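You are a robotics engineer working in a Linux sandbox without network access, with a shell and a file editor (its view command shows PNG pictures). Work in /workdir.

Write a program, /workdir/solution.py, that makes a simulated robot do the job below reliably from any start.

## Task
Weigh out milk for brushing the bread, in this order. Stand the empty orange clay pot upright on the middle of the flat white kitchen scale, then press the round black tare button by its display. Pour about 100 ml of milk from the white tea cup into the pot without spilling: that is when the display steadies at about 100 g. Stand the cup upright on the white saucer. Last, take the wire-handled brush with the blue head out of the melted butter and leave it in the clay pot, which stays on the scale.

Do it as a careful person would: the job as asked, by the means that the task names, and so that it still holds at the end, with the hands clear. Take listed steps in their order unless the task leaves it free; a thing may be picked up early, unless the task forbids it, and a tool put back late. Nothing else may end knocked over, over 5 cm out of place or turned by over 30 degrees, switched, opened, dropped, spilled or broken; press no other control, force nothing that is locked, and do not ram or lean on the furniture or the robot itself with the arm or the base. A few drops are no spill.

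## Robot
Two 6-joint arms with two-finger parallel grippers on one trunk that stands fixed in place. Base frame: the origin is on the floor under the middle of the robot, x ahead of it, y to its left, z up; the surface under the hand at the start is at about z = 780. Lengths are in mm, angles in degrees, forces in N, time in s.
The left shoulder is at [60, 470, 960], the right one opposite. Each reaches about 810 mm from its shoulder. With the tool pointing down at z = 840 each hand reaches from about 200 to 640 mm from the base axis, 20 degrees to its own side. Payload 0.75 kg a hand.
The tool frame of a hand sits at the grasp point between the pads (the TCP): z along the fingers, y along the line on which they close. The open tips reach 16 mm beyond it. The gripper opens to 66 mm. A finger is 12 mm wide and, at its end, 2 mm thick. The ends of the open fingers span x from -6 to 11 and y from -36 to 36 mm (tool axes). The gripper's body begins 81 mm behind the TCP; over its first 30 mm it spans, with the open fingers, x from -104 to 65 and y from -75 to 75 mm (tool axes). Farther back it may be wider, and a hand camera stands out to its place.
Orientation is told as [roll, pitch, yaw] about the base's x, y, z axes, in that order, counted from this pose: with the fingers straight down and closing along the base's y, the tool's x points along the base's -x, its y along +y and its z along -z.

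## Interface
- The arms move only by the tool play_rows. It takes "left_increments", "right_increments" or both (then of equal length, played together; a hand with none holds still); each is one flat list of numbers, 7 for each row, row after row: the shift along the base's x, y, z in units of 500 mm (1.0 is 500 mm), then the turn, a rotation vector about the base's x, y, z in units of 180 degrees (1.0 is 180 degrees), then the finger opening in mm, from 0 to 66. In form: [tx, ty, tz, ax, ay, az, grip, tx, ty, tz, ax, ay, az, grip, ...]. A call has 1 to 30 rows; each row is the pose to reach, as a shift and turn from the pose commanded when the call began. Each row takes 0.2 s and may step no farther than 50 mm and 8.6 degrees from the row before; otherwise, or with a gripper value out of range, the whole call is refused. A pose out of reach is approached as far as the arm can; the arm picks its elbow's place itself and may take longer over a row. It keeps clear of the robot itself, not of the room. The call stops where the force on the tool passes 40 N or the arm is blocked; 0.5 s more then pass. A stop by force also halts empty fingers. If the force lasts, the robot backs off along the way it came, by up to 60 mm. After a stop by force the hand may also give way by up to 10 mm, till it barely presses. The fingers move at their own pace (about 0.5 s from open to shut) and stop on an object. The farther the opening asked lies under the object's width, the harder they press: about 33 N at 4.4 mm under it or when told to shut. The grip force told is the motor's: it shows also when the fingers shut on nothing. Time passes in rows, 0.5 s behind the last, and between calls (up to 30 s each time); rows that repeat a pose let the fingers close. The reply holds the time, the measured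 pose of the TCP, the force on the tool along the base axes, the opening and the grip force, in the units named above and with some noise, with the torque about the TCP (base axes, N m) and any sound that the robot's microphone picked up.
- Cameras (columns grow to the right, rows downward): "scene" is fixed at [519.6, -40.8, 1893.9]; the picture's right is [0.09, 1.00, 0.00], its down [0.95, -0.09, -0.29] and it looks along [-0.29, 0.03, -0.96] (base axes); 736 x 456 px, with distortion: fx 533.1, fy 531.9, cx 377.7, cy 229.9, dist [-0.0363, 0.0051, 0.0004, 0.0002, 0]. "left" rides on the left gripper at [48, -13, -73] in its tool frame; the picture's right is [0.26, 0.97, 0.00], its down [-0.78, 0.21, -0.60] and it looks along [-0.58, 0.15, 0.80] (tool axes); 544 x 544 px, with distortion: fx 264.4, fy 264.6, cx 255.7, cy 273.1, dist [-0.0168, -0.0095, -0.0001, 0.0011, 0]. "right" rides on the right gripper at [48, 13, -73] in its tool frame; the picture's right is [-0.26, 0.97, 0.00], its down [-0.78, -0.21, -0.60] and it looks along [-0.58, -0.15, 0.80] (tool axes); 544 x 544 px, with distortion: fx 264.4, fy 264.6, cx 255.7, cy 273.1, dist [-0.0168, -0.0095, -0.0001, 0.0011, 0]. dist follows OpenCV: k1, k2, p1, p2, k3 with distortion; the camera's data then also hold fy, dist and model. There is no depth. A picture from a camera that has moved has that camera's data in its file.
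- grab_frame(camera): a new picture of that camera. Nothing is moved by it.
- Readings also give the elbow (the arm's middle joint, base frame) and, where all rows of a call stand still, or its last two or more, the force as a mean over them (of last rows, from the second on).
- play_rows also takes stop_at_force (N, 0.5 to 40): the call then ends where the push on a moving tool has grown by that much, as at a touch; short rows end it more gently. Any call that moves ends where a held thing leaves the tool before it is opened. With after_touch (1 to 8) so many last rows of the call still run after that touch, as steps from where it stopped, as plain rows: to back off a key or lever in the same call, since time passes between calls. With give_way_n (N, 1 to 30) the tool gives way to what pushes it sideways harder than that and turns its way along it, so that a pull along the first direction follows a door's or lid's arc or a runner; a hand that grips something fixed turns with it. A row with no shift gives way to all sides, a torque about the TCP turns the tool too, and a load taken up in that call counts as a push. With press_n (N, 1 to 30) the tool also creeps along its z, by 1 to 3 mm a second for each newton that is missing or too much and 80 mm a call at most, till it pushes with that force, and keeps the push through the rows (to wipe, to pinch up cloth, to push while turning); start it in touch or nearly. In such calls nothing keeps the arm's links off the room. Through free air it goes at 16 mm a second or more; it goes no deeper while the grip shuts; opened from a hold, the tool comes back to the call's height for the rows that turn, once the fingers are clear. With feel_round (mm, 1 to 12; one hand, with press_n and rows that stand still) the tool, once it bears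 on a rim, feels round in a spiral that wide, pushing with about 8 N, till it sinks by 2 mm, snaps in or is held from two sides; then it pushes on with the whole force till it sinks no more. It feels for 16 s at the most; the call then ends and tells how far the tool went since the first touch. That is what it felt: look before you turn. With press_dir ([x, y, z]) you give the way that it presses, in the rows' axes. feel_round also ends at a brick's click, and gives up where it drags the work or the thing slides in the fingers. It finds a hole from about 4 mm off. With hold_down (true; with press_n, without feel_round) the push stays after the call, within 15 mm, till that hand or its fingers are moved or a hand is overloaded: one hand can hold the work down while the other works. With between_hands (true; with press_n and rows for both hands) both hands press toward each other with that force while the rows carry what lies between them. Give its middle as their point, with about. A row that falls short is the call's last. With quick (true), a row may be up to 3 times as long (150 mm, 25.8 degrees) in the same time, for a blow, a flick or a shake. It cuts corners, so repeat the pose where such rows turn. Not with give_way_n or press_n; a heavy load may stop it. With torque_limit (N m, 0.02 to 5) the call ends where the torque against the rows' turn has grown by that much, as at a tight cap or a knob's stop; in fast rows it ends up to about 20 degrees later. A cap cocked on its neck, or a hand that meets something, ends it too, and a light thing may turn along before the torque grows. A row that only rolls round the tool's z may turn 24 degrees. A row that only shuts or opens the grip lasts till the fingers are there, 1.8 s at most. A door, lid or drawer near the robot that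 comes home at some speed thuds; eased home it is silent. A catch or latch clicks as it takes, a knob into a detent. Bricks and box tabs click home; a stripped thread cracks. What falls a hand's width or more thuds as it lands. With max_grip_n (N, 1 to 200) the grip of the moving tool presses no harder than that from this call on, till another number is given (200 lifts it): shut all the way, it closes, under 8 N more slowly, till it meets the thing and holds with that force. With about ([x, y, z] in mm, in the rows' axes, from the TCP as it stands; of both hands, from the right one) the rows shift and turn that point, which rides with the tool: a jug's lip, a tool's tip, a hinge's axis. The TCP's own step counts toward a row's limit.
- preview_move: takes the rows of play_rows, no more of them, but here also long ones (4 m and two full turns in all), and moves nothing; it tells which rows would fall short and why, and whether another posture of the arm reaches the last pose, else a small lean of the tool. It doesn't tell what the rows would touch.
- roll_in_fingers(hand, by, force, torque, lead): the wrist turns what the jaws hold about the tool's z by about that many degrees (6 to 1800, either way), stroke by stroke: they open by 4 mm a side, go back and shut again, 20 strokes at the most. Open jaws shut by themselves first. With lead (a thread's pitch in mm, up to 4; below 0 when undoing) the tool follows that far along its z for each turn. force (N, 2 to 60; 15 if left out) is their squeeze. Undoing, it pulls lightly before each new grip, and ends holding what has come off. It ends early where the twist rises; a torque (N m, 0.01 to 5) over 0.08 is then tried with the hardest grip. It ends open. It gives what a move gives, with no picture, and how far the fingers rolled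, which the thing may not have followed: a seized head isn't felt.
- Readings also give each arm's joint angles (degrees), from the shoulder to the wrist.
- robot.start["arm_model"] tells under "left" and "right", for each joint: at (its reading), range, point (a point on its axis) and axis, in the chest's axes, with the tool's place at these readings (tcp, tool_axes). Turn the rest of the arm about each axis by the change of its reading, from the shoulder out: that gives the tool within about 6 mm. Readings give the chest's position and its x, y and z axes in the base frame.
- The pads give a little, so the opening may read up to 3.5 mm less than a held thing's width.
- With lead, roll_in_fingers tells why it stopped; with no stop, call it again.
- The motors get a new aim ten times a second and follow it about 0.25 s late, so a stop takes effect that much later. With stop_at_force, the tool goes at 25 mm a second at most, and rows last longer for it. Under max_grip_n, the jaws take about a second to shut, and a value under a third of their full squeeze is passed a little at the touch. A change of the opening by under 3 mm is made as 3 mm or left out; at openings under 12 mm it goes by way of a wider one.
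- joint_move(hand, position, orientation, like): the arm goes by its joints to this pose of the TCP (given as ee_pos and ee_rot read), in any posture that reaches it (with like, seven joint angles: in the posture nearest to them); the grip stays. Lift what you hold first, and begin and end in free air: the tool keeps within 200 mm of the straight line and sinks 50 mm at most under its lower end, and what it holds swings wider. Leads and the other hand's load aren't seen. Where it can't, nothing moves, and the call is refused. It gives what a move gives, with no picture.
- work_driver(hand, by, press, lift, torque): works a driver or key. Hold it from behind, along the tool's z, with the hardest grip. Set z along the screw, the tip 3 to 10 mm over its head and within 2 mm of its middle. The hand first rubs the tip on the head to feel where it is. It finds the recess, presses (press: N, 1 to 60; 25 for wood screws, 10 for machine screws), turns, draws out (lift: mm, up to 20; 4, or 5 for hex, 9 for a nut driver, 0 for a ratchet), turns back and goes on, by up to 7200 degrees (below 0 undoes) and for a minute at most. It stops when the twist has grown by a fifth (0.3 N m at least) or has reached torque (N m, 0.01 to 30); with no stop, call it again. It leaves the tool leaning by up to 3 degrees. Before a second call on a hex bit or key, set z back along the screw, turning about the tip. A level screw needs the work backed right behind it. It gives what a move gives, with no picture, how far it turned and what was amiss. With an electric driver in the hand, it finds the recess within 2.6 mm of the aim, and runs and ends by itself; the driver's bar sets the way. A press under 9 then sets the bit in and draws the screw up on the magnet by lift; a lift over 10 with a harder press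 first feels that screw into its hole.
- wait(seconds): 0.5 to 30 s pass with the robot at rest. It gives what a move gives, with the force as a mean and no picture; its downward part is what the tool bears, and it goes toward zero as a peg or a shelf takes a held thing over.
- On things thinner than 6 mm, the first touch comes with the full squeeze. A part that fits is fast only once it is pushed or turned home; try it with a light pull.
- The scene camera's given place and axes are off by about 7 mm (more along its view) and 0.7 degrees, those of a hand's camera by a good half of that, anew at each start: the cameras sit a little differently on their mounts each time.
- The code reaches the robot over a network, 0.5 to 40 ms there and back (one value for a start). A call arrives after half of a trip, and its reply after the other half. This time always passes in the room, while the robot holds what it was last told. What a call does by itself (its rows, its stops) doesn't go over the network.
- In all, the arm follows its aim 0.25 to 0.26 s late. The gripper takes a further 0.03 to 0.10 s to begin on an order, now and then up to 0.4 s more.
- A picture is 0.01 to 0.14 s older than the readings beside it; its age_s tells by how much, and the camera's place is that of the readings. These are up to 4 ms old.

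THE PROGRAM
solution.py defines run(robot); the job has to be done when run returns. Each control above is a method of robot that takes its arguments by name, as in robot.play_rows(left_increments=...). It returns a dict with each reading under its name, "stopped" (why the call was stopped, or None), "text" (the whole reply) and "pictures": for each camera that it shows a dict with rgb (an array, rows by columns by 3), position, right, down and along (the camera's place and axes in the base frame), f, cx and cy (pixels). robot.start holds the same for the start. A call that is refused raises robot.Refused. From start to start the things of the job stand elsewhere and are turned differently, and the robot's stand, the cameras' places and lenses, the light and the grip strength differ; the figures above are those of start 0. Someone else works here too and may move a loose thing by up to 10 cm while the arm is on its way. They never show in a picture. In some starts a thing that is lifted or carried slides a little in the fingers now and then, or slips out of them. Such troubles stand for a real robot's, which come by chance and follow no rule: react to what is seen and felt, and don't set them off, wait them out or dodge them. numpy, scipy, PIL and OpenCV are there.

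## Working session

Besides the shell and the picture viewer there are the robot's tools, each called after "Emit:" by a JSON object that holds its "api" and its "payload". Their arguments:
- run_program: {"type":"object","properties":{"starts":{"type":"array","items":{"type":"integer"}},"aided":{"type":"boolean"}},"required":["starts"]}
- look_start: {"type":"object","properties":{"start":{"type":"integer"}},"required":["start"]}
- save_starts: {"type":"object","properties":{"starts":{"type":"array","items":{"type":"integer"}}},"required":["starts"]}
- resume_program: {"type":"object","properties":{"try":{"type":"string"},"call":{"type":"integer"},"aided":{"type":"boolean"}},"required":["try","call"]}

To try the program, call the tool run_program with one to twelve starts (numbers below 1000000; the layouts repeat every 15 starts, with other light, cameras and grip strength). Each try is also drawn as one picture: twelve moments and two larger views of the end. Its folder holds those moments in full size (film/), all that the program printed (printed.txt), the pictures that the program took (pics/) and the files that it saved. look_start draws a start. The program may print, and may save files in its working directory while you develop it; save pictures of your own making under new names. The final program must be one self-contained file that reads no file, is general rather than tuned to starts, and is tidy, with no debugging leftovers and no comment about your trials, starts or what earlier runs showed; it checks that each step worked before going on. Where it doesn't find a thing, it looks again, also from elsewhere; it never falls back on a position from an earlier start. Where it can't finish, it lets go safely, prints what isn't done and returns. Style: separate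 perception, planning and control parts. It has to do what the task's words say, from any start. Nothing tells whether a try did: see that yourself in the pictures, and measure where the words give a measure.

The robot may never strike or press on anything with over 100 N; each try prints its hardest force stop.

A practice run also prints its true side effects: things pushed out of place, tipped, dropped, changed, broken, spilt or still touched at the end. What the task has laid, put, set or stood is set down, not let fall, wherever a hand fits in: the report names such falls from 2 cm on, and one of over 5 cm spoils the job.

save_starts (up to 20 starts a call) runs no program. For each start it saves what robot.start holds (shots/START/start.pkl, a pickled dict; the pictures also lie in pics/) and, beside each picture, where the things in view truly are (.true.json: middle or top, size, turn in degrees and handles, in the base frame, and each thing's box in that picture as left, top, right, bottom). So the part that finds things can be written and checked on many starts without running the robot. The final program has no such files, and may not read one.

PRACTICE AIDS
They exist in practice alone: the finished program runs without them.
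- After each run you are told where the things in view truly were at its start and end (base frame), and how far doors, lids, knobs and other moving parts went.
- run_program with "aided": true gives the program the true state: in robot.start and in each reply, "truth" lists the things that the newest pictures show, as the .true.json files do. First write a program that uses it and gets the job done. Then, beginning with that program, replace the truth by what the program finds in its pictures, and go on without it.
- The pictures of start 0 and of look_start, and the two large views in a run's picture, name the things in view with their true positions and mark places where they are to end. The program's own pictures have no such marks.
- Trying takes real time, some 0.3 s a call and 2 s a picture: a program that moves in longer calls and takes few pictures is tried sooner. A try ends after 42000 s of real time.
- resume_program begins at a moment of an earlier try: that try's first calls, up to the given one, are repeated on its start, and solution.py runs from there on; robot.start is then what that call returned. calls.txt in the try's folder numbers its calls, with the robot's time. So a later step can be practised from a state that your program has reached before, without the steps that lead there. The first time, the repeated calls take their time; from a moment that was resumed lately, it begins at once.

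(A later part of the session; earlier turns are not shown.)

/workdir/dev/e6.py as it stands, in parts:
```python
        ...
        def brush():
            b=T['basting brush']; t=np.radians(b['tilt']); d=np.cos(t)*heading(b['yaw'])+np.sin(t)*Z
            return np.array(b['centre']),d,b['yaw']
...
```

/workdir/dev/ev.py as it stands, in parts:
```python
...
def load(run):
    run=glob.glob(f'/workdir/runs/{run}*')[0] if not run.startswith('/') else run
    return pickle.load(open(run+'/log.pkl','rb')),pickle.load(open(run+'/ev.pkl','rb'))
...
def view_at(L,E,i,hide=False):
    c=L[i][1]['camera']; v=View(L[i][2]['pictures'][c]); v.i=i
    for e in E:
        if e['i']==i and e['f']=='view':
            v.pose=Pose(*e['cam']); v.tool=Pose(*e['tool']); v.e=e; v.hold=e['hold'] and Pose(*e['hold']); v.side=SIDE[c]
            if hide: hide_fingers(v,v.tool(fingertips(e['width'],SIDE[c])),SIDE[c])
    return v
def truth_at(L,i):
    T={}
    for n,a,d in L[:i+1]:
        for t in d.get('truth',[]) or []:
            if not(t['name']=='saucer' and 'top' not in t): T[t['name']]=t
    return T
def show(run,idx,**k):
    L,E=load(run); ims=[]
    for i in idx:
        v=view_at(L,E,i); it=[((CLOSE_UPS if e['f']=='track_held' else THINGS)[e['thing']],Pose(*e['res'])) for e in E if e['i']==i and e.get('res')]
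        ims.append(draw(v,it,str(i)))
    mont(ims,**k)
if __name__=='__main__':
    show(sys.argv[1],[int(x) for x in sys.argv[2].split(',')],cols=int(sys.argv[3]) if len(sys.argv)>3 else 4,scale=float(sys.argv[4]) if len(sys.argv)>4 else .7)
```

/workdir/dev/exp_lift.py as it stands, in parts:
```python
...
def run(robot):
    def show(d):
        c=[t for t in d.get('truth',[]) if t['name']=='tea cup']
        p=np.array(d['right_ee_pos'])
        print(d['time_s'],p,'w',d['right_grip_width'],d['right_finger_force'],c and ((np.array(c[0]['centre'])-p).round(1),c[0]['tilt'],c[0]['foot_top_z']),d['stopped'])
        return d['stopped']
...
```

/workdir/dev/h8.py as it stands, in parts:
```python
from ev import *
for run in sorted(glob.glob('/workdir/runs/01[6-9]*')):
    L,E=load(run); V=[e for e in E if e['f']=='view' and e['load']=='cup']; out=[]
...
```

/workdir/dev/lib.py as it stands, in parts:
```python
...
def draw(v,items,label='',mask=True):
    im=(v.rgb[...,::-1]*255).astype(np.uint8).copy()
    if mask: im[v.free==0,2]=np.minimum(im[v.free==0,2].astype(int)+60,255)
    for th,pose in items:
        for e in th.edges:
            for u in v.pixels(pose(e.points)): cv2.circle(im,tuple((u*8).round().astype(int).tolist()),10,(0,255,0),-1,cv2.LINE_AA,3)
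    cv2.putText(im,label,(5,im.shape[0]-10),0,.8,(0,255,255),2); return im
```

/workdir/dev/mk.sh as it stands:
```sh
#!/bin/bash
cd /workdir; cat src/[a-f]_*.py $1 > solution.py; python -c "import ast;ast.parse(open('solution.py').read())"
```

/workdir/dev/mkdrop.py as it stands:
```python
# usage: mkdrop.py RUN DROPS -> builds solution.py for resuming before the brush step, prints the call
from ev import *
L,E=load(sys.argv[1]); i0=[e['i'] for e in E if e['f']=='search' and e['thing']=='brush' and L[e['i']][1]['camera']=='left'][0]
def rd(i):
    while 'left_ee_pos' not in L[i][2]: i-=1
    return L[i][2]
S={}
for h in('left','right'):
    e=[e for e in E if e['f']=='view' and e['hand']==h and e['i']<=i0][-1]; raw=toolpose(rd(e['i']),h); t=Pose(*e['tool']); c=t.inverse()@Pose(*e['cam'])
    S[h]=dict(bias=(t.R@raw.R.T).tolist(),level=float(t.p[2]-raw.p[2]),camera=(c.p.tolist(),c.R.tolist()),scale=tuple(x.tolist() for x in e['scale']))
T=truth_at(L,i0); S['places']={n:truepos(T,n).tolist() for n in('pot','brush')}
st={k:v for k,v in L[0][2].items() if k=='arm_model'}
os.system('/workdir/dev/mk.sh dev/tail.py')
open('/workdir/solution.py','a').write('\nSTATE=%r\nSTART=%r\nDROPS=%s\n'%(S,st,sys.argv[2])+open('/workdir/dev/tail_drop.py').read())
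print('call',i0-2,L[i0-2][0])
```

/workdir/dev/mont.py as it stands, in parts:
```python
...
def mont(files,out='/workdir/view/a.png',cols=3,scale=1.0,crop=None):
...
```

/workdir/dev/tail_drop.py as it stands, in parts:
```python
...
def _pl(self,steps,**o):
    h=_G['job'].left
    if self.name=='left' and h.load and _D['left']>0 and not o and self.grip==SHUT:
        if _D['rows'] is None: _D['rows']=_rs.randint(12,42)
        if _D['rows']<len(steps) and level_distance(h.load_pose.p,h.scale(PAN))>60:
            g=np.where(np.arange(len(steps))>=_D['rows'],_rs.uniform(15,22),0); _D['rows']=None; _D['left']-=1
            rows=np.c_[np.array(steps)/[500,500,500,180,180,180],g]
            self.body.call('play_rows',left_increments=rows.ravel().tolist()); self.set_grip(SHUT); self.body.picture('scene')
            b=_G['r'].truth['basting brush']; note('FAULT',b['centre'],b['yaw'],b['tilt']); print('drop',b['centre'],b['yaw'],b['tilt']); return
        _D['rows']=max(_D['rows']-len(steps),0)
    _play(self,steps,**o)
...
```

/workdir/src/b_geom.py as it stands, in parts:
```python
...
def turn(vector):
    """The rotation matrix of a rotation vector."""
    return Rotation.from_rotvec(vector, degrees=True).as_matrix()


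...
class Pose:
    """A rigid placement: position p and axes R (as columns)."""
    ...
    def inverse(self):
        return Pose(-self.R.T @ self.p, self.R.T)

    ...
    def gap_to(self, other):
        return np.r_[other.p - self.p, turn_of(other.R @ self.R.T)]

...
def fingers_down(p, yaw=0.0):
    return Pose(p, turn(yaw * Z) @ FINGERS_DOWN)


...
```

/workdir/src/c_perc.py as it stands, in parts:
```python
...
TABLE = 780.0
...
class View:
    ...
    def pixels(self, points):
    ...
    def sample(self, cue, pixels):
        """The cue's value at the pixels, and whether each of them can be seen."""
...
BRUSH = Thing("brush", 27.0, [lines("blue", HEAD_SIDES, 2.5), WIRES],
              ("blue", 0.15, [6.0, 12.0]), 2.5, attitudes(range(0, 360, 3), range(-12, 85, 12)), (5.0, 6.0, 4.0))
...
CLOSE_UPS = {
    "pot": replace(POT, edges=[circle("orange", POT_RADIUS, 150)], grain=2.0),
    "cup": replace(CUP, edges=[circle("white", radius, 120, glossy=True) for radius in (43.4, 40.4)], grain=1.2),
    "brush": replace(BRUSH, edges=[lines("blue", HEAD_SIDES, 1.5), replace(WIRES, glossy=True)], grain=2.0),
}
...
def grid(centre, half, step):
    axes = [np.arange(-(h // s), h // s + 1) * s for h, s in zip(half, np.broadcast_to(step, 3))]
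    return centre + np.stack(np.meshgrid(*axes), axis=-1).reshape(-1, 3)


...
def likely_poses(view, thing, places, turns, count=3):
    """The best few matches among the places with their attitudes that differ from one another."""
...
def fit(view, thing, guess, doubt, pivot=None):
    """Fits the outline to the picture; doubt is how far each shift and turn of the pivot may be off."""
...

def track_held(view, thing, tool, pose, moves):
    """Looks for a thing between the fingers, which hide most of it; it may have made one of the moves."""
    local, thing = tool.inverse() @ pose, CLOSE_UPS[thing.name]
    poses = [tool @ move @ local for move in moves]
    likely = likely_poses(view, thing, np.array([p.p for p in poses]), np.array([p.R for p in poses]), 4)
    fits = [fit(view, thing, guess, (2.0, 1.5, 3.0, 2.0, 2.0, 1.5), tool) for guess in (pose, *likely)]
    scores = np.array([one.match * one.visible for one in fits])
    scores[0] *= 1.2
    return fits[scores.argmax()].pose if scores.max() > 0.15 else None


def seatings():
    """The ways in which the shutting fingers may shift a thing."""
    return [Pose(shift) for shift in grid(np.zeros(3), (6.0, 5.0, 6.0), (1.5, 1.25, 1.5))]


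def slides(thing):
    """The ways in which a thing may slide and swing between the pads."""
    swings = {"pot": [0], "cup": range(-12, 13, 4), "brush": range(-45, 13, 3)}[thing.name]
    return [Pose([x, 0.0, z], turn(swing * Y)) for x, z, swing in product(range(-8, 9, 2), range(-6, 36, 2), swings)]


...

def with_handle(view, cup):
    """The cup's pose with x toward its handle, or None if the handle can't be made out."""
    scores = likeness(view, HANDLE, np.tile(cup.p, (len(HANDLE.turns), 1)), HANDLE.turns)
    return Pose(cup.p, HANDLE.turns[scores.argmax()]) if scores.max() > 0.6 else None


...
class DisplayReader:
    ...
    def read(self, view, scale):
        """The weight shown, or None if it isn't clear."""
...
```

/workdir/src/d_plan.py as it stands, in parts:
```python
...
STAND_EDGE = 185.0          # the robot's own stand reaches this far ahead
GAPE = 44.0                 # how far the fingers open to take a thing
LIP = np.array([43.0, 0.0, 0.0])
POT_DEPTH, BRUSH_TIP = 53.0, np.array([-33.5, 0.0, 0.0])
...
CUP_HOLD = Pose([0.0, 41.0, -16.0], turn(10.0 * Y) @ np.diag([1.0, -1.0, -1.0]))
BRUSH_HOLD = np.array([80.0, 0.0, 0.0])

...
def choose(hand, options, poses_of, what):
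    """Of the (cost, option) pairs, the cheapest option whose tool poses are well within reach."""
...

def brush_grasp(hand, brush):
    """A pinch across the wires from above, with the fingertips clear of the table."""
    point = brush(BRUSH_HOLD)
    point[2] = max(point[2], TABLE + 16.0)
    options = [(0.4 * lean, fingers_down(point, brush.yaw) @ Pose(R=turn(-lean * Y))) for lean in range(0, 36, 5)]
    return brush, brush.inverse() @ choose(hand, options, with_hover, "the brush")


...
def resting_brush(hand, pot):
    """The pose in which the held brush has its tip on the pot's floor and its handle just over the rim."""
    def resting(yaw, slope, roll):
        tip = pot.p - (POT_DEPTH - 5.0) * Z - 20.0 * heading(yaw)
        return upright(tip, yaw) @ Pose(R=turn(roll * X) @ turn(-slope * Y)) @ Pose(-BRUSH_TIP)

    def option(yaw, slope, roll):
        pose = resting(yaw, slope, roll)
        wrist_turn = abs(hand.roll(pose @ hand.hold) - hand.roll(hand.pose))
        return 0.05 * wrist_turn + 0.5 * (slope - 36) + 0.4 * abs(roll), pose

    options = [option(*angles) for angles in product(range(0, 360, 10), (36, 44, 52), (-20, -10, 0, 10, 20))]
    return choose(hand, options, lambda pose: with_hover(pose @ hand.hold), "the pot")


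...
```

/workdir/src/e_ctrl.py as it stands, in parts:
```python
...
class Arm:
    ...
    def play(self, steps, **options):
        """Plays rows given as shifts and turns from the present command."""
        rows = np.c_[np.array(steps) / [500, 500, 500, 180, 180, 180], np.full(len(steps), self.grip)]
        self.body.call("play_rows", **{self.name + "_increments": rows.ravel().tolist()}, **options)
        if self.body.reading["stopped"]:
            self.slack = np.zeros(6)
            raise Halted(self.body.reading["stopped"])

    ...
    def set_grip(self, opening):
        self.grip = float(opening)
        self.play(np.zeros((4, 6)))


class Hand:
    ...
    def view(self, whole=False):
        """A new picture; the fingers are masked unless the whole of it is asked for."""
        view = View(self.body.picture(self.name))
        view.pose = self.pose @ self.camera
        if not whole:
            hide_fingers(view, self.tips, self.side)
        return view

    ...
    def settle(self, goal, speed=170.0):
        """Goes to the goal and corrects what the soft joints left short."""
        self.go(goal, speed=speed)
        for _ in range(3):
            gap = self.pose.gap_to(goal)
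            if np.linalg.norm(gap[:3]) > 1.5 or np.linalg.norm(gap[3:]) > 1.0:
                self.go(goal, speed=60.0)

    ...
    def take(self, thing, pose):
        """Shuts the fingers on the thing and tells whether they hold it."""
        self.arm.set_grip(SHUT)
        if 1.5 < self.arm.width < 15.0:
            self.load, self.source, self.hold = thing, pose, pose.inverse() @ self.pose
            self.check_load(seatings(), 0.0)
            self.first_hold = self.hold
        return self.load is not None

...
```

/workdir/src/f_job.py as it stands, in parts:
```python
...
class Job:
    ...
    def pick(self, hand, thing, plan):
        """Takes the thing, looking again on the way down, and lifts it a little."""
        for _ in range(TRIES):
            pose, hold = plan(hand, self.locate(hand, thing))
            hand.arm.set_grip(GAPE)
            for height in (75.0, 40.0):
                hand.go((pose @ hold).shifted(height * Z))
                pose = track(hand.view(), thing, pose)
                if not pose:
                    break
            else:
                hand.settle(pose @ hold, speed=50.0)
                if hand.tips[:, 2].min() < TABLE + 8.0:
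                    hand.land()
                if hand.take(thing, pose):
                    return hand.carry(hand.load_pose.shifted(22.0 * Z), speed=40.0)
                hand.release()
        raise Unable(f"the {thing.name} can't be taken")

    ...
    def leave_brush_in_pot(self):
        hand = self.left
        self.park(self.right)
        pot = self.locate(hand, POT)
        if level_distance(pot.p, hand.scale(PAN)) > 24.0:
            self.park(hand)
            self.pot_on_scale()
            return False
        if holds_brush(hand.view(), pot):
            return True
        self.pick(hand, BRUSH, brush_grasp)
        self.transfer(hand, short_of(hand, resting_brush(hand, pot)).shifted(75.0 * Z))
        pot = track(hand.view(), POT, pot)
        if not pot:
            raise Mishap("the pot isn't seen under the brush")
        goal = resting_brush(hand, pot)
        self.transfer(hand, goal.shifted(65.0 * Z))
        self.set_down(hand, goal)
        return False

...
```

```bash
cd /workdir && cp -r src old/src021 && python - <<'E'
def sub(p,a,b):
    s=open(p).read(); assert s.count(a)==1,(p,a,s.count(a)); open(p,'w').write(s.replace(a,b))
sub('src/c_perc.py','''def with_handle(view, cup):''','''def clutter(view, tool):
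    """How patchy the table looks where the fingers would come down; near 0 where it is bare."""
    points = tool(np.vstack([grid(side * 26.0 * Y, (20.0, 16.0, 0.0), 4.0) for side in (-1, 1)]))
    points[:, 2] = TABLE + 25.0
    value, free = view.sample("dark", view.pixels(points))
    return value[free].std() if free.any() else 0.0


def with_handle(view, cup):''')
sub('src/d_plan.py','''def brush_grasp(hand, brush):
    """A pinch across the wires from above, with the fingertips clear of the table."""
    point = brush(BRUSH_HOLD)
    point[2] = max(point[2], TABLE + 16.0)
    options = [(0.4 * lean, fingers_down(point, brush.yaw) @ Pose(R=turn(-lean * Y))) for lean in range(0, 36, 5)]
    return brush, brush.inverse() @ choose(hand, options, with_hover, "the brush")
''','''def brush_grasp(hand, brush, view):
    """A pinch across the wires from above, with the fingers clear of the table and of the bowls on it."""
    def option(along, lean):
        tool = fingers_down(np.maximum(brush(along * X), [-np.inf, -np.inf, TABLE + 16.0]), brush.yaw)
        crowding = clutter(view, tool) if tool.p[2] < TABLE + 60.0 else 0.0
        return 0.4 * lean + 0.15 * (along - BRUSH_HOLDS[0]) + 60.0 * crowding, tool @ Pose(R=turn(-lean * Y))

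    options = [option(along, lean) for along, lean in product(BRUSH_HOLDS, range(0, 26, 5))]
    return brush, brush.inverse() @ choose(hand, options, with_hover, "the brush")
''')
sub('src/d_plan.py','''BRUSH_HOLD = np.array([80.0, 0.0, 0.0])''','''BRUSH_HOLDS = (80.0, 90.0, 104.0)       # how far from its head the brush may be held''')
sub('src/d_plan.py','''GAPE = 44.0                 # how far the fingers open to take a thing''','''GAPE, BRUSH_GAPE = 44.0, 28.0''')
sub('src/d_plan.py','(POT_DEPTH - 5.0)','(POT_DEPTH - 9.0)')
sub('src/d_plan.py','has its tip on the pot\'s floor and its handle just over the rim','has its tip just over the pot\'s floor and its handle over the rim')
sub('src/e_ctrl.py','if 1.5 < self.arm.width < 15.0:','if 1.5 < self.arm.width < 20.0:')
sub('src/f_job.py','''            else:
                hand.settle(pose @ hold, speed=50.0)''','''            else:
                if thing is BRUSH:
                    hand.arm.set_grip(BRUSH_GAPE)
                hand.settle(pose @ hold, speed=50.0)''')
sub('src/f_job.py','self.pick(hand, BRUSH, brush_grasp)','self.pick(hand, BRUSH, lambda _, brush: brush_grasp(hand, brush, hand.view()))')
E
cat > dev/hb.py <<'E'
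# replays the held-brush tracker over whole carries; prints error of the brush's centre (tool frame) and of its tilt
from ev import *
def replay(run,tracker):
    L,E=load(run); out=[]; hold=None
    for e in E:
        if e['f']=='track_held' and e['thing']=='brush':
            i=e['i']; v=view_at(L,E,i); tool=v.tool; b=truth_at(L,i)['basting brush']
            s=[x for x in E if x['i']==i and x['f']=='slide'][0]
            first=np.abs(s['d']).max()==0 and L[i-1][0]=='play_rows' and not any(L[i-1][1]['left_increments'])
            if first: hold=Pose(*e['args'][1]).inverse()@tool
            pose=tool@hold.inverse(); t=time.time()
            r=tracker(v,tool,pose,first); t=time.time()-t
            if r and np.linalg.norm(pose.gap_to(r))>(0 if first else 4): pose=r; hold=pose.inverse()@tool
            c=tool.inverse()(pose(40.5*X))
            if first: c0=c
            low=min(pose([x,y,0])[2] for x in(-33.5,) for y in(-17,17))-3
            out.append((i,np.linalg.norm(s['d']),np.linalg.norm(c-c0-s['d']),pose.lean-min(b['tilt'],180-b['tilt']),low-b['foot_top_z'][0],t))
    return out
def now(v,tool,pose,first): return track_held(v,BRUSH,tool,pose,seatings() if first else slides(BRUSH))
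def report(tracker,pats):
    calm=[]
    for pat in pats:
        for run in sorted(glob.glob('/workdir/runs/'+pat)):
            o=replay(run,tracker)
            for x in o:
                if x[1]>8: print(run[14:],'#%d slid %.0f err %.0f tilt err %.0f tip err %.0f  %.1fs'%x)
                else: calm.append(x[2:5])
    calm=np.array(calm); print('calm n',len(calm),'mean',calm.mean(0),'sd',calm.std(0),'max',np.abs(calm).max(0))
PATS=['01[6-9]*','021_start10[0-3]','02[3-7]*']
if __name__=='__main__': report(now,PATS)
E
cd dev && time python hb.py
```

```text
017_start6 #194 slid 47 err 14 tilt err -28 tip err 24  0.3s
017_start6 #196 slid 48 err 15 tilt err -27 tip err 26  0.3s
017_start6 #198 slid 49 err 10 tilt err -21 tip err 9  0.3s
017_start6 #200 slid 51 err 9 tilt err -20 tip err 13  0.3s
017_start6 #202 slid 51 err 8 tilt err -20 tip err 14  0.3s
017_start6 #209 slid 51 err 8 tilt err -19 tip err 13  0.3s
023_start107 #98 slid 24 err 25 tilt err -33 tip err 56  0.3s
023_start107 #100 slid 24 err 4 tilt err -17 tip err 17  0.3s
023_start107 #102 slid 24 err 3 tilt err -17 tip err 17  0.3s
023_start107 #104 slid 25 err 2 tilt err -17 tip err 13  0.3s
023_start107 #106 slid 25 err 3 tilt err -16 tip err 14  0.3s
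023_start107 #108 slid 26 err 3 tilt err -16 tip err 14  0.3s
023_start107 #111 slid 26 err 3 tilt err -11 tip err 10  0.3s
023_start107 #115 slid 26 err 3 tilt err -11 tip err 10  0.3s
024_start107 #17 slid 12 err 3 tilt err -10 tip err 10  0.2s
calm n 223 mean [  1.8  -2.4   5.0] sd [  1.7   1.8   4.3] max [  7.8   6.5  31.2]
real	0m58.272s
user	0m55.425s
sys	0m2.021s
```

```bash
cd /workdir/dev && python - <<'E'
from hb import *
L,E=load('017_start6')
for i in (190,192,194,198,202,209):
    b=truth_at(L,i)['basting brush']; print(i,L[i][0],b['centre'],b['yaw'],b['tilt'],b['foot_top_z'])
ims=[]
hold=None
for e in E:
    if e['f']=='track_held' and e['thing']=='brush':
        i=e['i']; v=view_at(L,E,i); tool=v.tool
        if hold is None: hold=Pose(*e['args'][1]).inverse()@tool; first=True
        else: first=False
        pose=tool@hold.inverse(); r=now(v,tool,pose,first)
        if r and np.linalg.norm(pose.gap_to(r))>(0 if first else 4): pose=r; hold=pose.inverse()@tool
        l=tool.inverse()@pose
        print(i,'head in tool',l.p,'axis',l.R[:,0],'tool lean',180-tool.lean)
        if i in(192,194,202): ims.append(draw(v,[(CLOSE_UPS['brush'],pose)],str(i)))
mont(ims,cols=3,scale=1.0)
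E
```

```text
190 grab_frame [507.0, 201.0, 830.0] 46.0 34 [784.0, 876.0]
192 grab_frame [505.0, 202.0, 841.0] 45.0 34 [795.0, 887.0]
194 grab_frame [510.0, 202.0, 884.0] 44.0 70 [812.0, 955.0]
198 grab_frame [450.0, 106.0, 919.0] 57.0 65 [849.0, 989.0]
202 grab_frame [368.0, -2.0, 954.0] 71.0 57 [888.0, 1020.0]
209 grab_frame [368.0, -1.0, 880.0] 69.0 56 [815.0, 946.0]
143 head in tool [ 66.4   1.2  42.7] axis [ -0.8  -0.0  -0.5] tool lean 3.2017091323840248
145 head in tool [ 66.4   1.2  42.7] axis [ -0.8  -0.0  -0.5] tool lean 4.243562136134528
147 head in tool [ 66.4   1.2  42.7] axis [ -0.8  -0.0  -0.5] tool lean 4.169890356289329
149 head in tool [ 66.4   1.2  42.7] axis [ -0.8  -0.0  -0.5] tool lean 3.1513479345365454
151 head in tool [ 66.4   1.2  42.7] axis [ -0.8  -0.0  -0.5] tool lean 2.8457737819352644
153 head in tool [ 66.4   1.2  42.7] axis [ -0.8  -0.0  -0.5] tool lean 3.228281706050012
158 head in tool [ 66.4   1.2  42.7] axis [ -0.8  -0.0  -0.5] tool lean 3.5630551578657617
160 head in tool [ 66.4   1.2  42.7] axis [ -0.8  -0.0  -0.5] tool lean 2.746137653124322
163 head in tool [ 66.4   1.2  42.7] axis [ -0.8  -0.0  -0.5] tool lean 4.842016574341812
165 head in tool [ 66.4   1.2  42.7] axis [ -0.8  -0.0  -0.5] tool lean 4.962287459831231
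171 head in tool [ 66.4   1.2  42.7] axis [ -0.8  -0.0  -0.5] tool lean 4.057239524342549
190 head in tool [ 69.2  -0.1  37.6] axis [ -0.9   0.0  -0.5] tool lean 6.243708164589208
192 head in tool [ 69.2  -0.1  37.6] axis [ -0.9   0.0  -0.5] tool lean 7.2732033248231005
194 head in tool [ 55.4  -1.5  73.6] axis [ -0.8   0.0  -0.6] tool lean 7.1857844575262675
196 head in tool [ 56.2  -4.5  71.6] axis [ -0.8   0.1  -0.6] tool lean 6.212969887367905
198 head in tool [ 55.2  -6.0  98.4] axis [ -0.7   0.1  -0.7] tool lean 1.3206825381984117
200 head in tool [ 55.2  -6.0  98.4] axis [ -0.7   0.1  -0.7] tool lean 10.855533234968874
202 head in tool [ 55.2  -6.0  98.4] axis [ -0.7   0.1  -0.7] tool lean 12.93283827976694
209 head in tool [ 55.2  -6.0  98.4] axis [ -0.7   0.1  -0.7] tool lean 12.967128256365811
```

View /workdir/view/a.png

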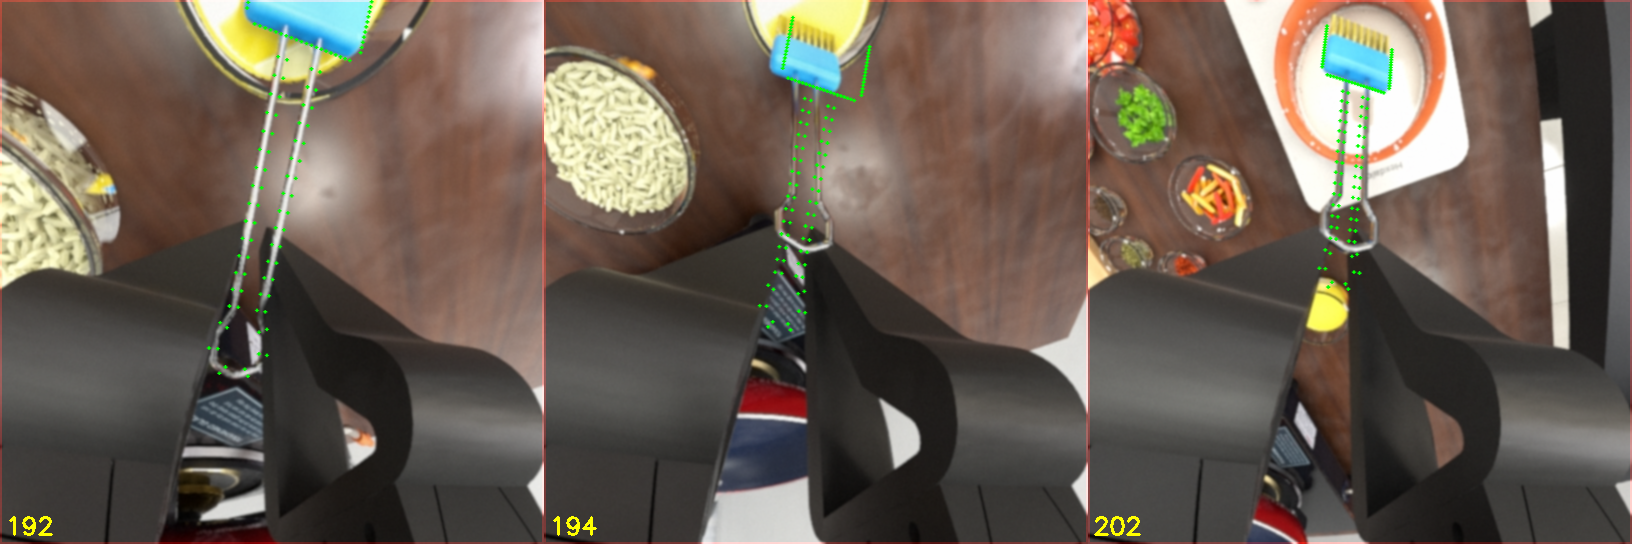

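```bash
cd /workdir/dev && cat > hb2.py <<'E'
from hb import *
def make(moves,doubt,bonus=1.2,count=4,thing=None):
    th=thing or CLOSE_UPS['brush']
    def tr(v,tool,pose,first):
        local=tool.inverse()@pose; mv=seatings() if first else moves
        poses=[tool@m@local for m in mv]
        likely=likely_poses(v,th,np.array([p.p for p in poses]),np.array([p.R for p in poses]),count)
        fits=[fit(v,th,g,doubt,tool) for g in(pose,*likely)]
        sc=np.array([o.match*o.visible for o in fits]); sc[0]*=bonus
        return fits[sc.argmax()].pose if sc.max()>.15 else None
    return tr
def mv(xs,zs,sw,lat): return [Pose([x,0,z],turn(l*X)@turn(s*Y)) for x,z,s,l in product(xs,zs,sw,lat)]
V={
 'a':(mv(range(-8,21,2),range(-6,40,2),range(-48,13,3),[0]),(2,1.5,3,2,2,1.5)),
 'b':(mv(range(-8,21,3),range(-6,40,3),range(-48,13,4),[-3,0,3]),(2,1.5,3,2,2,1.5)),
 'c':(mv(range(-8,21,3),range(-6,40,3),range(-48,13,4),[-3,0,3]),(3,1.5,4,6,4,6)),
 'd':(mv(range(-8,21,2),range(-6,40,2),range(-48,13,3),[0]),(3,1.5,4,6,4,6)),
}
for k in sys.argv[1:]:
    print('==',k); report(make(*V[k]),['017_start6','021_start10[0-1]','02[3-4]*'])
E
(python hb2.py a b > /tmp/1.txt & python hb2.py c d > /tmp/2.txt; wait); cat /tmp/1.txt /tmp/2.txt | grep -v "#196\|#200\|#104\|#106\|#111"
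```

```text
== a
017_start6 #194 slid 47 err 9 tilt err -5 tip err -8  0.3s
017_start6 #198 slid 49 err 7 tilt err -5 tip err 4  0.3s
017_start6 #202 slid 51 err 8 tilt err -5 tip err 7  0.3s
017_start6 #209 slid 51 err 8 tilt err -4 tip err 6  0.3s
023_start107 #98 slid 24 err 4 tilt err -4 tip err 2  0.4s
023_start107 #100 slid 24 err 4 tilt err -4 tip err 2  0.3s
023_start107 #102 slid 24 err 4 tilt err -4 tip err 2  0.3s
023_start107 #108 slid 26 err 5 tilt err -3 tip err 3  0.3s
023_start107 #115 slid 26 err 5 tilt err 1 tip err -1  0.4s
024_start107 #17 slid 12 err 7 tilt err -3 tip err 10  0.3s
calm n 57 mean [  1.8  -2.3   6.1] sd [  2.1   1.9   7.3] max [  7.8   5.3  31.2]
== b
017_start6 #194 slid 47 err 2 tilt err 2 tip err -5  0.3s
017_start6 #198 slid 49 err 2 tilt err 3 tip err -4  0.4s
017_start6 #202 slid 51 err 5 tilt err 3 tip err -1  0.3s
017_start6 #209 slid 51 err 5 tilt err 4 tip err -3  0.3s
023_start107 #98 slid 24 err 5 tilt err -7 tip err 7  0.4s
023_start107 #100 slid 24 err 5 tilt err -7 tip err 7  0.4s
023_start107 #102 slid 24 err 5 tilt err -6 tip err 6  0.4s
023_start107 #108 slid 26 err 7 tilt err -5 tip err 7  0.4s
023_start107 #115 slid 26 err 7 tilt err 0 tip err 3  0.4s
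024_start107 #17 slid 12 err 7 tilt err -4 tip err 11  0.4s
calm n 57 mean [  1.9  -2.4   6.3] sd [  2.2   1.9   7.6] max [  7.8   5.3  31.2]
== c
017_start6 #194 slid 47 err 2 tilt err 2 tip err -5  0.3s
017_start6 #198 slid 49 err 2 tilt err 3 tip err -4  0.3s
017_start6 #202 slid 51 err 7 tilt err 2 tip err 1  0.3s
017_start6 #209 slid 51 err 7 tilt err 3 tip err 0  0.3s
023_start107 #98 slid 24 err 10 tilt err 2 tip err -12  0.3s
023_start107 #100 slid 24 err 9 tilt err 4 tip err -13  0.3s
023_start107 #102 slid 24 err 7 tilt err 2 tip err -9  0.3s
023_start107 #108 slid 26 err 5 tilt err -4 tip err 6  0.3s
023_start107 #115 slid 26 err 5 tilt err -5 tip err 6  0.3s
024_start107 #17 slid 12 err 5 tilt err -2 tip err 7  0.4s
calm n 57 mean [  1.9  -2.1   5.4] sd [  2.6   2.6   6.9] max [ 10.8   5.6  29.7]
== d
017_start6 #194 slid 47 err 5 tilt err -0 tip err -7  0.4s
017_start6 #198 slid 49 err 2 tilt err 0 tip err -3  0.3s
017_start6 #202 slid 51 err 4 tilt err -0 tip err 0  0.3s
017_start6 #209 slid 51 err 4 tilt err 1 tip err -1  0.3s
023_start107 #98 slid 24 err 9 tilt err -3 tip err -8  0.3s
023_start107 #100 slid 24 err 8 tilt err -2 tip err -7  0.3s
023_start107 #102 slid 24 err 3 tilt err -9 tip err 4  0.3s
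023_start107 #108 slid 26 err 4 tilt err -7 tip err 9  0.4s
023_start107 #115 slid 26 err 4 tilt err -9 tip err 10  0.3s
024_start107 #17 slid 12 err 5 tilt err -1 tip err 6  0.4s
calm n 57 mean [  1.9  -2.1   5.4] sd [  2.6   2.6   6.9] max [ 10.8   5.6  29.7]
```

```bash
cd /workdir && python - <<'E'
def sub(p,a,b):
    s=open(p).read(); assert s.count(a)==1,(p,a,s.count(a)); open(p,'w').write(s.replace(a,b))
sub('src/c_perc.py','''    """The ways in which a thing may slide and swing between the pads."""
    swings = {"pot": [0], "cup": range(-12, 13, 4), "brush": range(-45, 13, 3)}[thing.name]
    return [Pose([x, 0.0, z], turn(swing * Y)) for x, z, swing in product(range(-8, 9, 2), range(-6, 36, 2), swings)]
''','''    """The ways in which a thing may slide between the pads, swing in their plane and sway out of it."""
    across, swings, sways = {"pot": (range(-8, 9, 2), [0], [0]),
                             "cup": (range(-8, 9, 2), range(-12, 13, 4), [0]),
                             "brush": (range(-9, 22, 3), range(-48, 13, 4), [-3, 0, 3])}[thing.name]
    turns = [turn(sway * X) @ turn(swing * Y) for swing, sway in product(swings, sways)]
    return [Pose([x, 0.0, z], R) for x, z, R in product(across, range(-6, 40, 2), turns)]
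''')
E
cd dev && python - <<'E'
from hb import *
for run in sorted(glob.glob('/workdir/runs/02[3-7]*'))+sorted(glob.glob('/workdir/runs/017_start6')):
    o=replay(run,now)
    print(run[14:],' '.join('#%d:%.0f/%.0f/%.0f/%.0f'%x[:5] for x in o if x[1]>8 or abs(x[4])>11))
E
```

```text
023_start107 #98:24/11/5/-15 #100:24/11/5/-15 #102:24/11/6/-15 #104:25/11/5/-15 #106:25/10/-6/9 #108:26/10/-6/9 #111:26/10/-1/5 #115:26/10/-0/5
024_start107 #17:12/5/-2/7 #69:0/0/0/14 #71:1/7/-5/23 #94:0/0/2/31 #96:0/0/1/30 #98:1/1/1/30 #100:1/1/1/30
025_start107 
026_start107 
027_start107 
017_start6 #194:47/3/-1/-4 #196:48/3/1/-5 #198:49/2/0/-4 #200:51/3/0/-2 #202:51/6/1/2 #209:51/6/2/1
```

```bash
cd /workdir && sed -n '/FAULT \[431/,$p' runs/024_start107/dev.txt | cut -c1-170 | grep -v "set_grip left 44" | head -40; cd dev; python ev.py 024_start107 58,65,69,71,84,90,94,100 4 0.7
```

```text
#48 t284 FAULT [431.0, 142.0, 815.0] 76.0 10
#53 t296 search pot err [2.2 1.1 -0.7] lean 0.6/0  0.1s
#54 t296 search brush None  0.0s
#56 t300 search brush err [5.9 6.8 -9.6] lean 48.1/10  6.2s
#58 t308 search brush err [4.2 2.5 0.3] lean 10.7/10  6.2s
#58 t308 choose the brush margin 27 cost 0.0
#61 t320 track brush err [1.7 5.7 0.5] lean 9.4/10  0.1s
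#63 t322 track brush err [1.7 5.3 0.7] lean 9.2/10  0.1s
#68 t330 set_grip left 0.0 -> 9.9
#69 t330 slide brush true [0.0 0.0 0.0] seen [-1.8 2.3 4.9 -1.9 -0.1 1.4] w 9.9 err [4.0 2.6 17.0] lean 9.2/9 z 792
#71 t332 slide brush true [0.2 -0.2 0.5] seen [-1.8 2.3 4.9 -1.9 -0.1 1.4] w 9.9 err [1.8 5.1 12.8] lean 9.2/9 z 812
#71 t332 choose the pot margin 21 cost 4.1
#73 t337 set_grip left 0.0 -> 0.0
#74 t337 FAULT [427.0, 145.0, 796.0] 77.0 11
#79 t349 search pot err [0.7 2.8 1.3] lean 1.0/0  0.1s
#80 t349 search brush None  0.0s
#82 t352 search brush err [4.4 3.2 15.9] lean 11.3/11  6.0s
#82 t352 choose the brush margin 25 cost 0.0
#85 t364 track brush err [2.5 5.8 15.8] lean 11.4/11  0.1s
#87 t366 track brush err [2.5 5.8 16.1] lean 11.8/11  0.1s
#92 t375 land z 798.6 F [-11.0, 7.8, 9.5] true None
#93 t377 set_grip left 0.0 -> 9.9
#94 t377 slide brush true [0.0 0.0 0.0] seen [0.5 0.2 -1.6 -0.8 0.8 -0.6] w 9.9 err [2.9 6.1 15.4] lean 11.8/10 z 789
#96 t379 slide brush true [-0.2 0.0 -0.0] seen [0.5 0.2 -1.6 -0.8 0.8 -0.6] w 9.9 err [2.8 5.4 16.6] lean 11.5/10 z 796
#96 t379 choose the pot margin 18 cost 0.9
#98 t382 slide brush true [-0.5 -0.8 0.4] seen [0.5 0.2 -1.6 -0.8 0.8 -0.6] w 9.9 err [1.8 5.2 17.0] lean 11.4/10 z 884
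#100 t384 slide brush true [-0.1 -1.3 -0.1] seen [0.5 0.2 -1.6 -0.8 0.8 -0.6] w 9.9 err [1.4 5.7 16.5] lean 11.4/10 z 892
#102 t388 slide brush true [1.3 -3.5 -3.8] seen [0.5 0.2 -1.6 -0.8 0.8 -0.6] w 9.9 err [4.8 5.1 3.0] lean 19.1/21 z 915
#104 t391 slide brush true [0.6 -5.0 -4.9] seen [0.5 0.2 -1.6 -0.8 0.8 -0.6] w 9.9 err [5.6 4.2 3.3] lean 35.6/37 z 906
#105 t391 track pot err [6.2 5.3 -0.5] lean 1.4/0  0.1s
#105 t391 choose the pot margin 18 cost 0.0
#107 t394 slide brush true [0.3 -5.2 -5.3] seen [0.5 0.2 -1.6 -0.8 0.8 -0.6] w 9.9 err [5.8 4.3 2.7] lean 35.9/37 z 892
#111 t400 slide brush true [0.5 -5.3 -5.7] seen [0.5 0.2 -1.6 -0.8 0.8 -0.6] w 9.9 err [6.2 4.4 2.6] lean 36.0/37 z 840
#117 t410 search pot err [2.3 1.0 -1.0] lean 0.2/0  0.1s
#118 t410 search brush err [3.9 1.7 2.3] lean 37.4/37  0.1sTraceback (most recent call last):
  File "/workdir/dev/ev.py", line 26, in <module>
    show(sys.argv[1],[int(x) for x in sys.argv[2].split(',')],cols=int(sys.argv[3]) if len(sys.argv)>3 else 4,scale=float(sys.argv[4]) if len(sys.argv)>4 else .7)
    ~~~~^^^^^^^^^^^^^^^^^^^^^^^^^^^^^^^^^^^^^^^^^^^^^^^^^^^^^^^^^^^^^^^^^^^^^^^^^^^^^^^^^^^^^^^^^^^^^^^^^^^^^^^^^^^^^^^^^^^^^^^^^^^^^^^^^^^^^^^^^^^^^^^^^^^^^^^^^^
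  File "/workdir/dev/ev.py", line 22, in show
    v=view_at(L,E,i); it=[((CLOSE_UPS if e['f']=='track_held' else THINGS)[e['thing']],Pose(*e['res'])) for e in E if e['i']==i and e.get('res')]
  File "/workdir/dev/ev.py", line 7, in view_at
    c=L[i][1]['camera']; v=View(L[i][2]['pictures'][c]); v.i=i
      ~~~~~~~^^^^^^^^^^
KeyError: 'camera'
```

View /workdir/view/a.png

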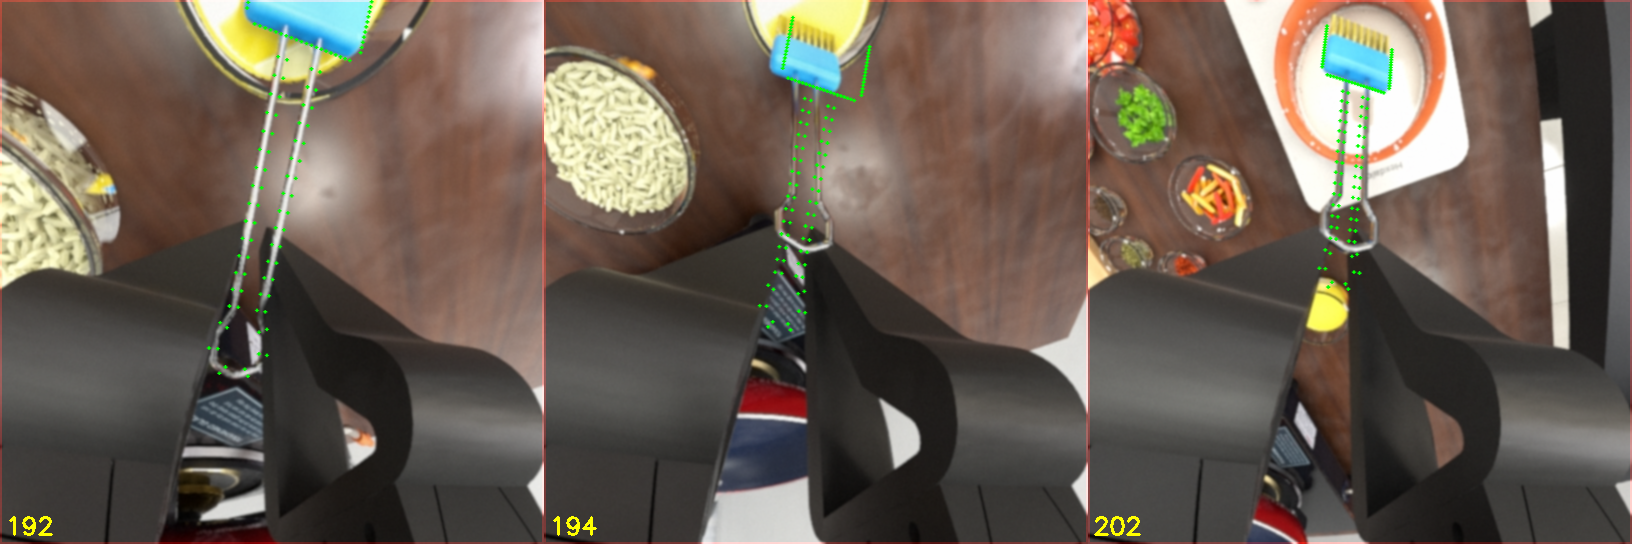

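```bash
cd /workdir/dev && python mkdrop.py 021_start107 0 && sed -n '144,147p' ../runs/021_start107/calls.txt
```

```text
call 124 play_rows
144 233.6 s play_rows
145 235.1 s play_rows
146 237.2 s play_rows
147 241.3 s play_rows
```

Emit:
{"api": "resume_program", "payload": {"try": "021_start107", "call": 146, "aided": true}}

```text
start 107: the program ran to its end; ended at 321 s after 47 calls; force stops 0; side effects: none; picture: runs/028_start107/film.png
truly, at the start (base frame, mm): clay pot middle [299.0, 198.0, 812.0], turned 174.0 degrees; kitchen scale pan top [360.0, 18.0, 798.0], turned 0.0 degrees; kitchen scale tare button middle [415.0, -86.0, 799.0], slid to -0.0 (shut 0.0, open 2.0); tea cup middle [351.0, -190.0, 823.0], turned 150.0 degrees; saucer top [393.0, -371.0, 784.0], turned 108.0 degrees; basting brush middle [509.0, 250.0, 831.0], turned 44.0 degrees; kitchen scale middle [360.0, 0.0, 789.0], turned 0.0 degrees; bell pepper strip middle [504.0, 58.0, 811.0], turned 83.0 degrees; bell pepper strip middle [513.0, 36.0, 805.0], turned -47.0 degrees; parsley sprig middle [548.0, -40.0, 794.0], turned -103.0 degrees; parsley sprig middle [555.0, -57.0, 796.0], turned -53.0 degrees; bell pepper strip middle [511.0, 63.0, 803.0], turned -111.0 degrees; bell pepper strip middle [518.0, 57.0, 805.0], turned 66.0 degrees; bell pepper strip middle [521.0, 46.0, 800.0], turned 109.0 degrees; bell pepper strip middle [512.0, 75.0, 808.0], turned 56.0 degrees; parsley sprig middle [567.0, -49.0, 802.0], turned -27.0 degrees
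truly, at the end (base frame, mm): clay pot middle [361.0, 7.0, 830.0], turned 174.0 degrees; kitchen scale pan top [360.0, 18.0, 798.0], turned 0.0 degrees; kitchen scale tare button middle [415.0, -86.0, 799.0], slid to -0.0 (shut 0.0, open 2.0); tea cup middle [412.0, -362.0, 827.0], turned 33.0 degrees; saucer top [393.0, -371.0, 784.0], turned 108.0 degrees; basting brush middle [361.0, 47.0, 851.0], turned 85.0 degrees; saucer middle [393.0, -371.0, 788.0], turned 108.0 degrees
truly, parts that move: kitchen scale tare button slides from 0 (shut) to 2 (open) mm: -0 at the start, -0 to -0 on the way, -0 at the end
```

```bash
cd /workdir; cut -c1-170 runs/028_start107/dev.txt | grep -v "set_grip left 44"; cd dev; python - <<'E'
from ev import *
L,E=load('028_start107'); last=None
for i in range(len(L)):
    T=truth_at(L,i); c=T.get('clay pot',{}).get('centre'); b=T.get('basting brush',{})
    if c!=last or i>30 and L[i][0]=='play_rows': print(i,c,b.get('centre'),b.get('tilt'),b.get('foot_top_z'),L[i][2].get('left_ee_pos'),L[i][2].get('left_ee_rot'))
    last=c
idx=[e['i'] for e in E if e['f']=='view']; print(idx)
show('028_start107',[i for i in idx if i>3][:12],cols=4,scale=.6)
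E
```

```text
#2 t242 search pot err [2.2 1.1 -1.2] lean 0.1/0  0.1s
#3 t242 search brush None  0.0s
#5 t245 search brush err [6.3 3.0 0.3] lean 33.1/31  6.3s
#7 t253 search brush err [4.2 2.8 1.2] lean 27.3/31  6.7s
#8 t253 choose the brush margin 25 cost 1.5
#11 t265 track brush err [2.7 5.5 1.4] lean 24.0/31  0.1s
#13 t267 track brush err [3.4 4.8 2.4] lean 23.1/31  0.1s
#14 t269 set_grip left 28.0 -> 27.6
#19 t277 set_grip left 0.0 -> 4.4
#20 t277 slide brush true [0.0 0.0 0.0] seen [-0.4 -1.7 -3.0 2.7 1.2 -1.0] w 4.4 err [2.9 5.1 2.4] lean 23.1/31 z 801
#22 t279 slide brush true [-0.4 0.5 -0.0] seen [-0.4 -1.7 -3.0 2.7 1.2 -1.0] w 4.4 err [4.8 4.0 5.5] lean 21.7/31 z 813
#22 t279 choose the pot margin 14 cost 3.0
#24 t283 slide brush true [-0.9 -0.9 0.4] seen [-1.1 -2.4 -7.5 4.2 2.8 -0.9] w 4.4 err [3.4 4.4 6.0] lean 21.6/31 z 903
#26 t286 slide brush true [1.1 -0.9 0.1] seen [-1.1 -2.4 -7.5 4.2 2.8 -0.9] w 4.4 err [2.9 5.6 11.7] lean 31.6/43 z 909
#28 t289 slide brush true [2.3 -0.6 -0.1] seen [-1.1 -2.4 -7.5 4.2 2.8 -0.9] w 4.4 err [2.4 6.6 11.8] lean 36.4/47 z 896
#29 t289 track pot err [0.0 6.7 -0.9] lean 0.1/0  0.1s
#29 t289 choose the pot margin 14 cost 0.0
#31 t292 slide brush true [2.2 -0.3 0.2] seen [-1.1 -2.4 -7.5 4.2 2.8 -0.9] w 4.4 err [2.9 6.1 12.3] lean 37.1/48 z 878
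#37 t300 slide brush true [1.5 -0.8 0.6] seen [-1.1 -2.4 -7.5 4.2 2.8 -0.9] w 4.4 err [2.3 5.6 12.5] lean 36.0/47 z 833
#45 t317 search pot err [3.0 2.3 -1.4] lean 0.3/0  0.1s
#46 t317 search brush err [5.7 2.7 -6.4] lean 35.7/36  0.1s
0 [362.0, 13.0, 830.0] [460.0, 182.0, 822.0] 31 [780.0, 864.0] [474.2, 190.1, 1037.0] [1.0, 1.6, 58.5]
32 [362.0, 13.0, 830.0] [362.0, 50.0, 875.0] 47 [817.0, 933.0] [364.2, 100.9, 902.9] [6.2, -10.3, 91.2]
33 [362.0, 13.0, 830.0] [362.0, 49.0, 879.0] 47 [821.0, 937.0] [364.7, 100.4, 906.9] [6.2, -10.3, 91.2]
34 [362.0, 13.0, 830.0] [363.0, 48.0, 879.0] 47 [821.0, 937.0] [365.4, 99.4, 906.6] [6.0, -10.1, 91.2]
35 [362.0, 13.0, 830.0] [364.0, 48.0, 876.0] 47 [818.0, 934.0] [366.2, 99.1, 903.8] [5.8, -10.4, 91.4]
36 [362.0, 13.0, 830.0] [363.0, 49.0, 863.0] 47 [805.0, 922.0] [364.8, 99.9, 891.4] [5.9, -10.6, 91.4]
38 [361.0, 8.0, 830.0] [362.0, 47.0, 858.0] 43 [804.0, 913.0] [364.3, 100.0, 883.8] [6.4, -10.8, 91.1]
39 [361.0, 8.0, 830.0] [362.0, 45.0, 855.0] 39 [803.0, 907.0] [364.7, 99.6, 877.3] [6.5, -10.6, 91.2]
40 [361.0, 7.0, 830.0] [362.0, 44.0, 855.0] 39 [804.0, 906.0] [364.6, 99.2, 877.1] [6.3, -10.7, 91.2]
41 [361.0, 7.0, 830.0] [362.0, 44.0, 855.0] 39 [804.0, 906.0] [364.5, 99.4, 877.2] [6.3, -10.7, 91.2]
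42 [361.0, 7.0, 830.0] [361.0, 47.0, 851.0] 36 [804.0, 899.0] [363.8, 100.0, 878.3] [6.5, -10.9, 90.9]
43 [361.0, 7.0, 830.0] [361.0, 47.0, 851.0] 36 [804.0, 899.0] [365.2, 98.6, 944.8] [7.0, -11.6, 91.1]
44 [361.0, 7.0, 830.0] [361.0, 47.0, 851.0] 36 [804.0, 899.0] [348.7, 51.2, 1044.7] [-6.9, -9.1, -38.4]
47 [361.0, 7.0, 830.0] [361.0, 47.0, 851.0] 36 [804.0, 899.0] [247.5, 559.8, 1034.3] [-1.5, 0.8, 12.0]
[2, 3, 5, 7, 8, 11, 13, 20, 22, 24, 26, 28, 29, 31, 37, 45, 46]
```

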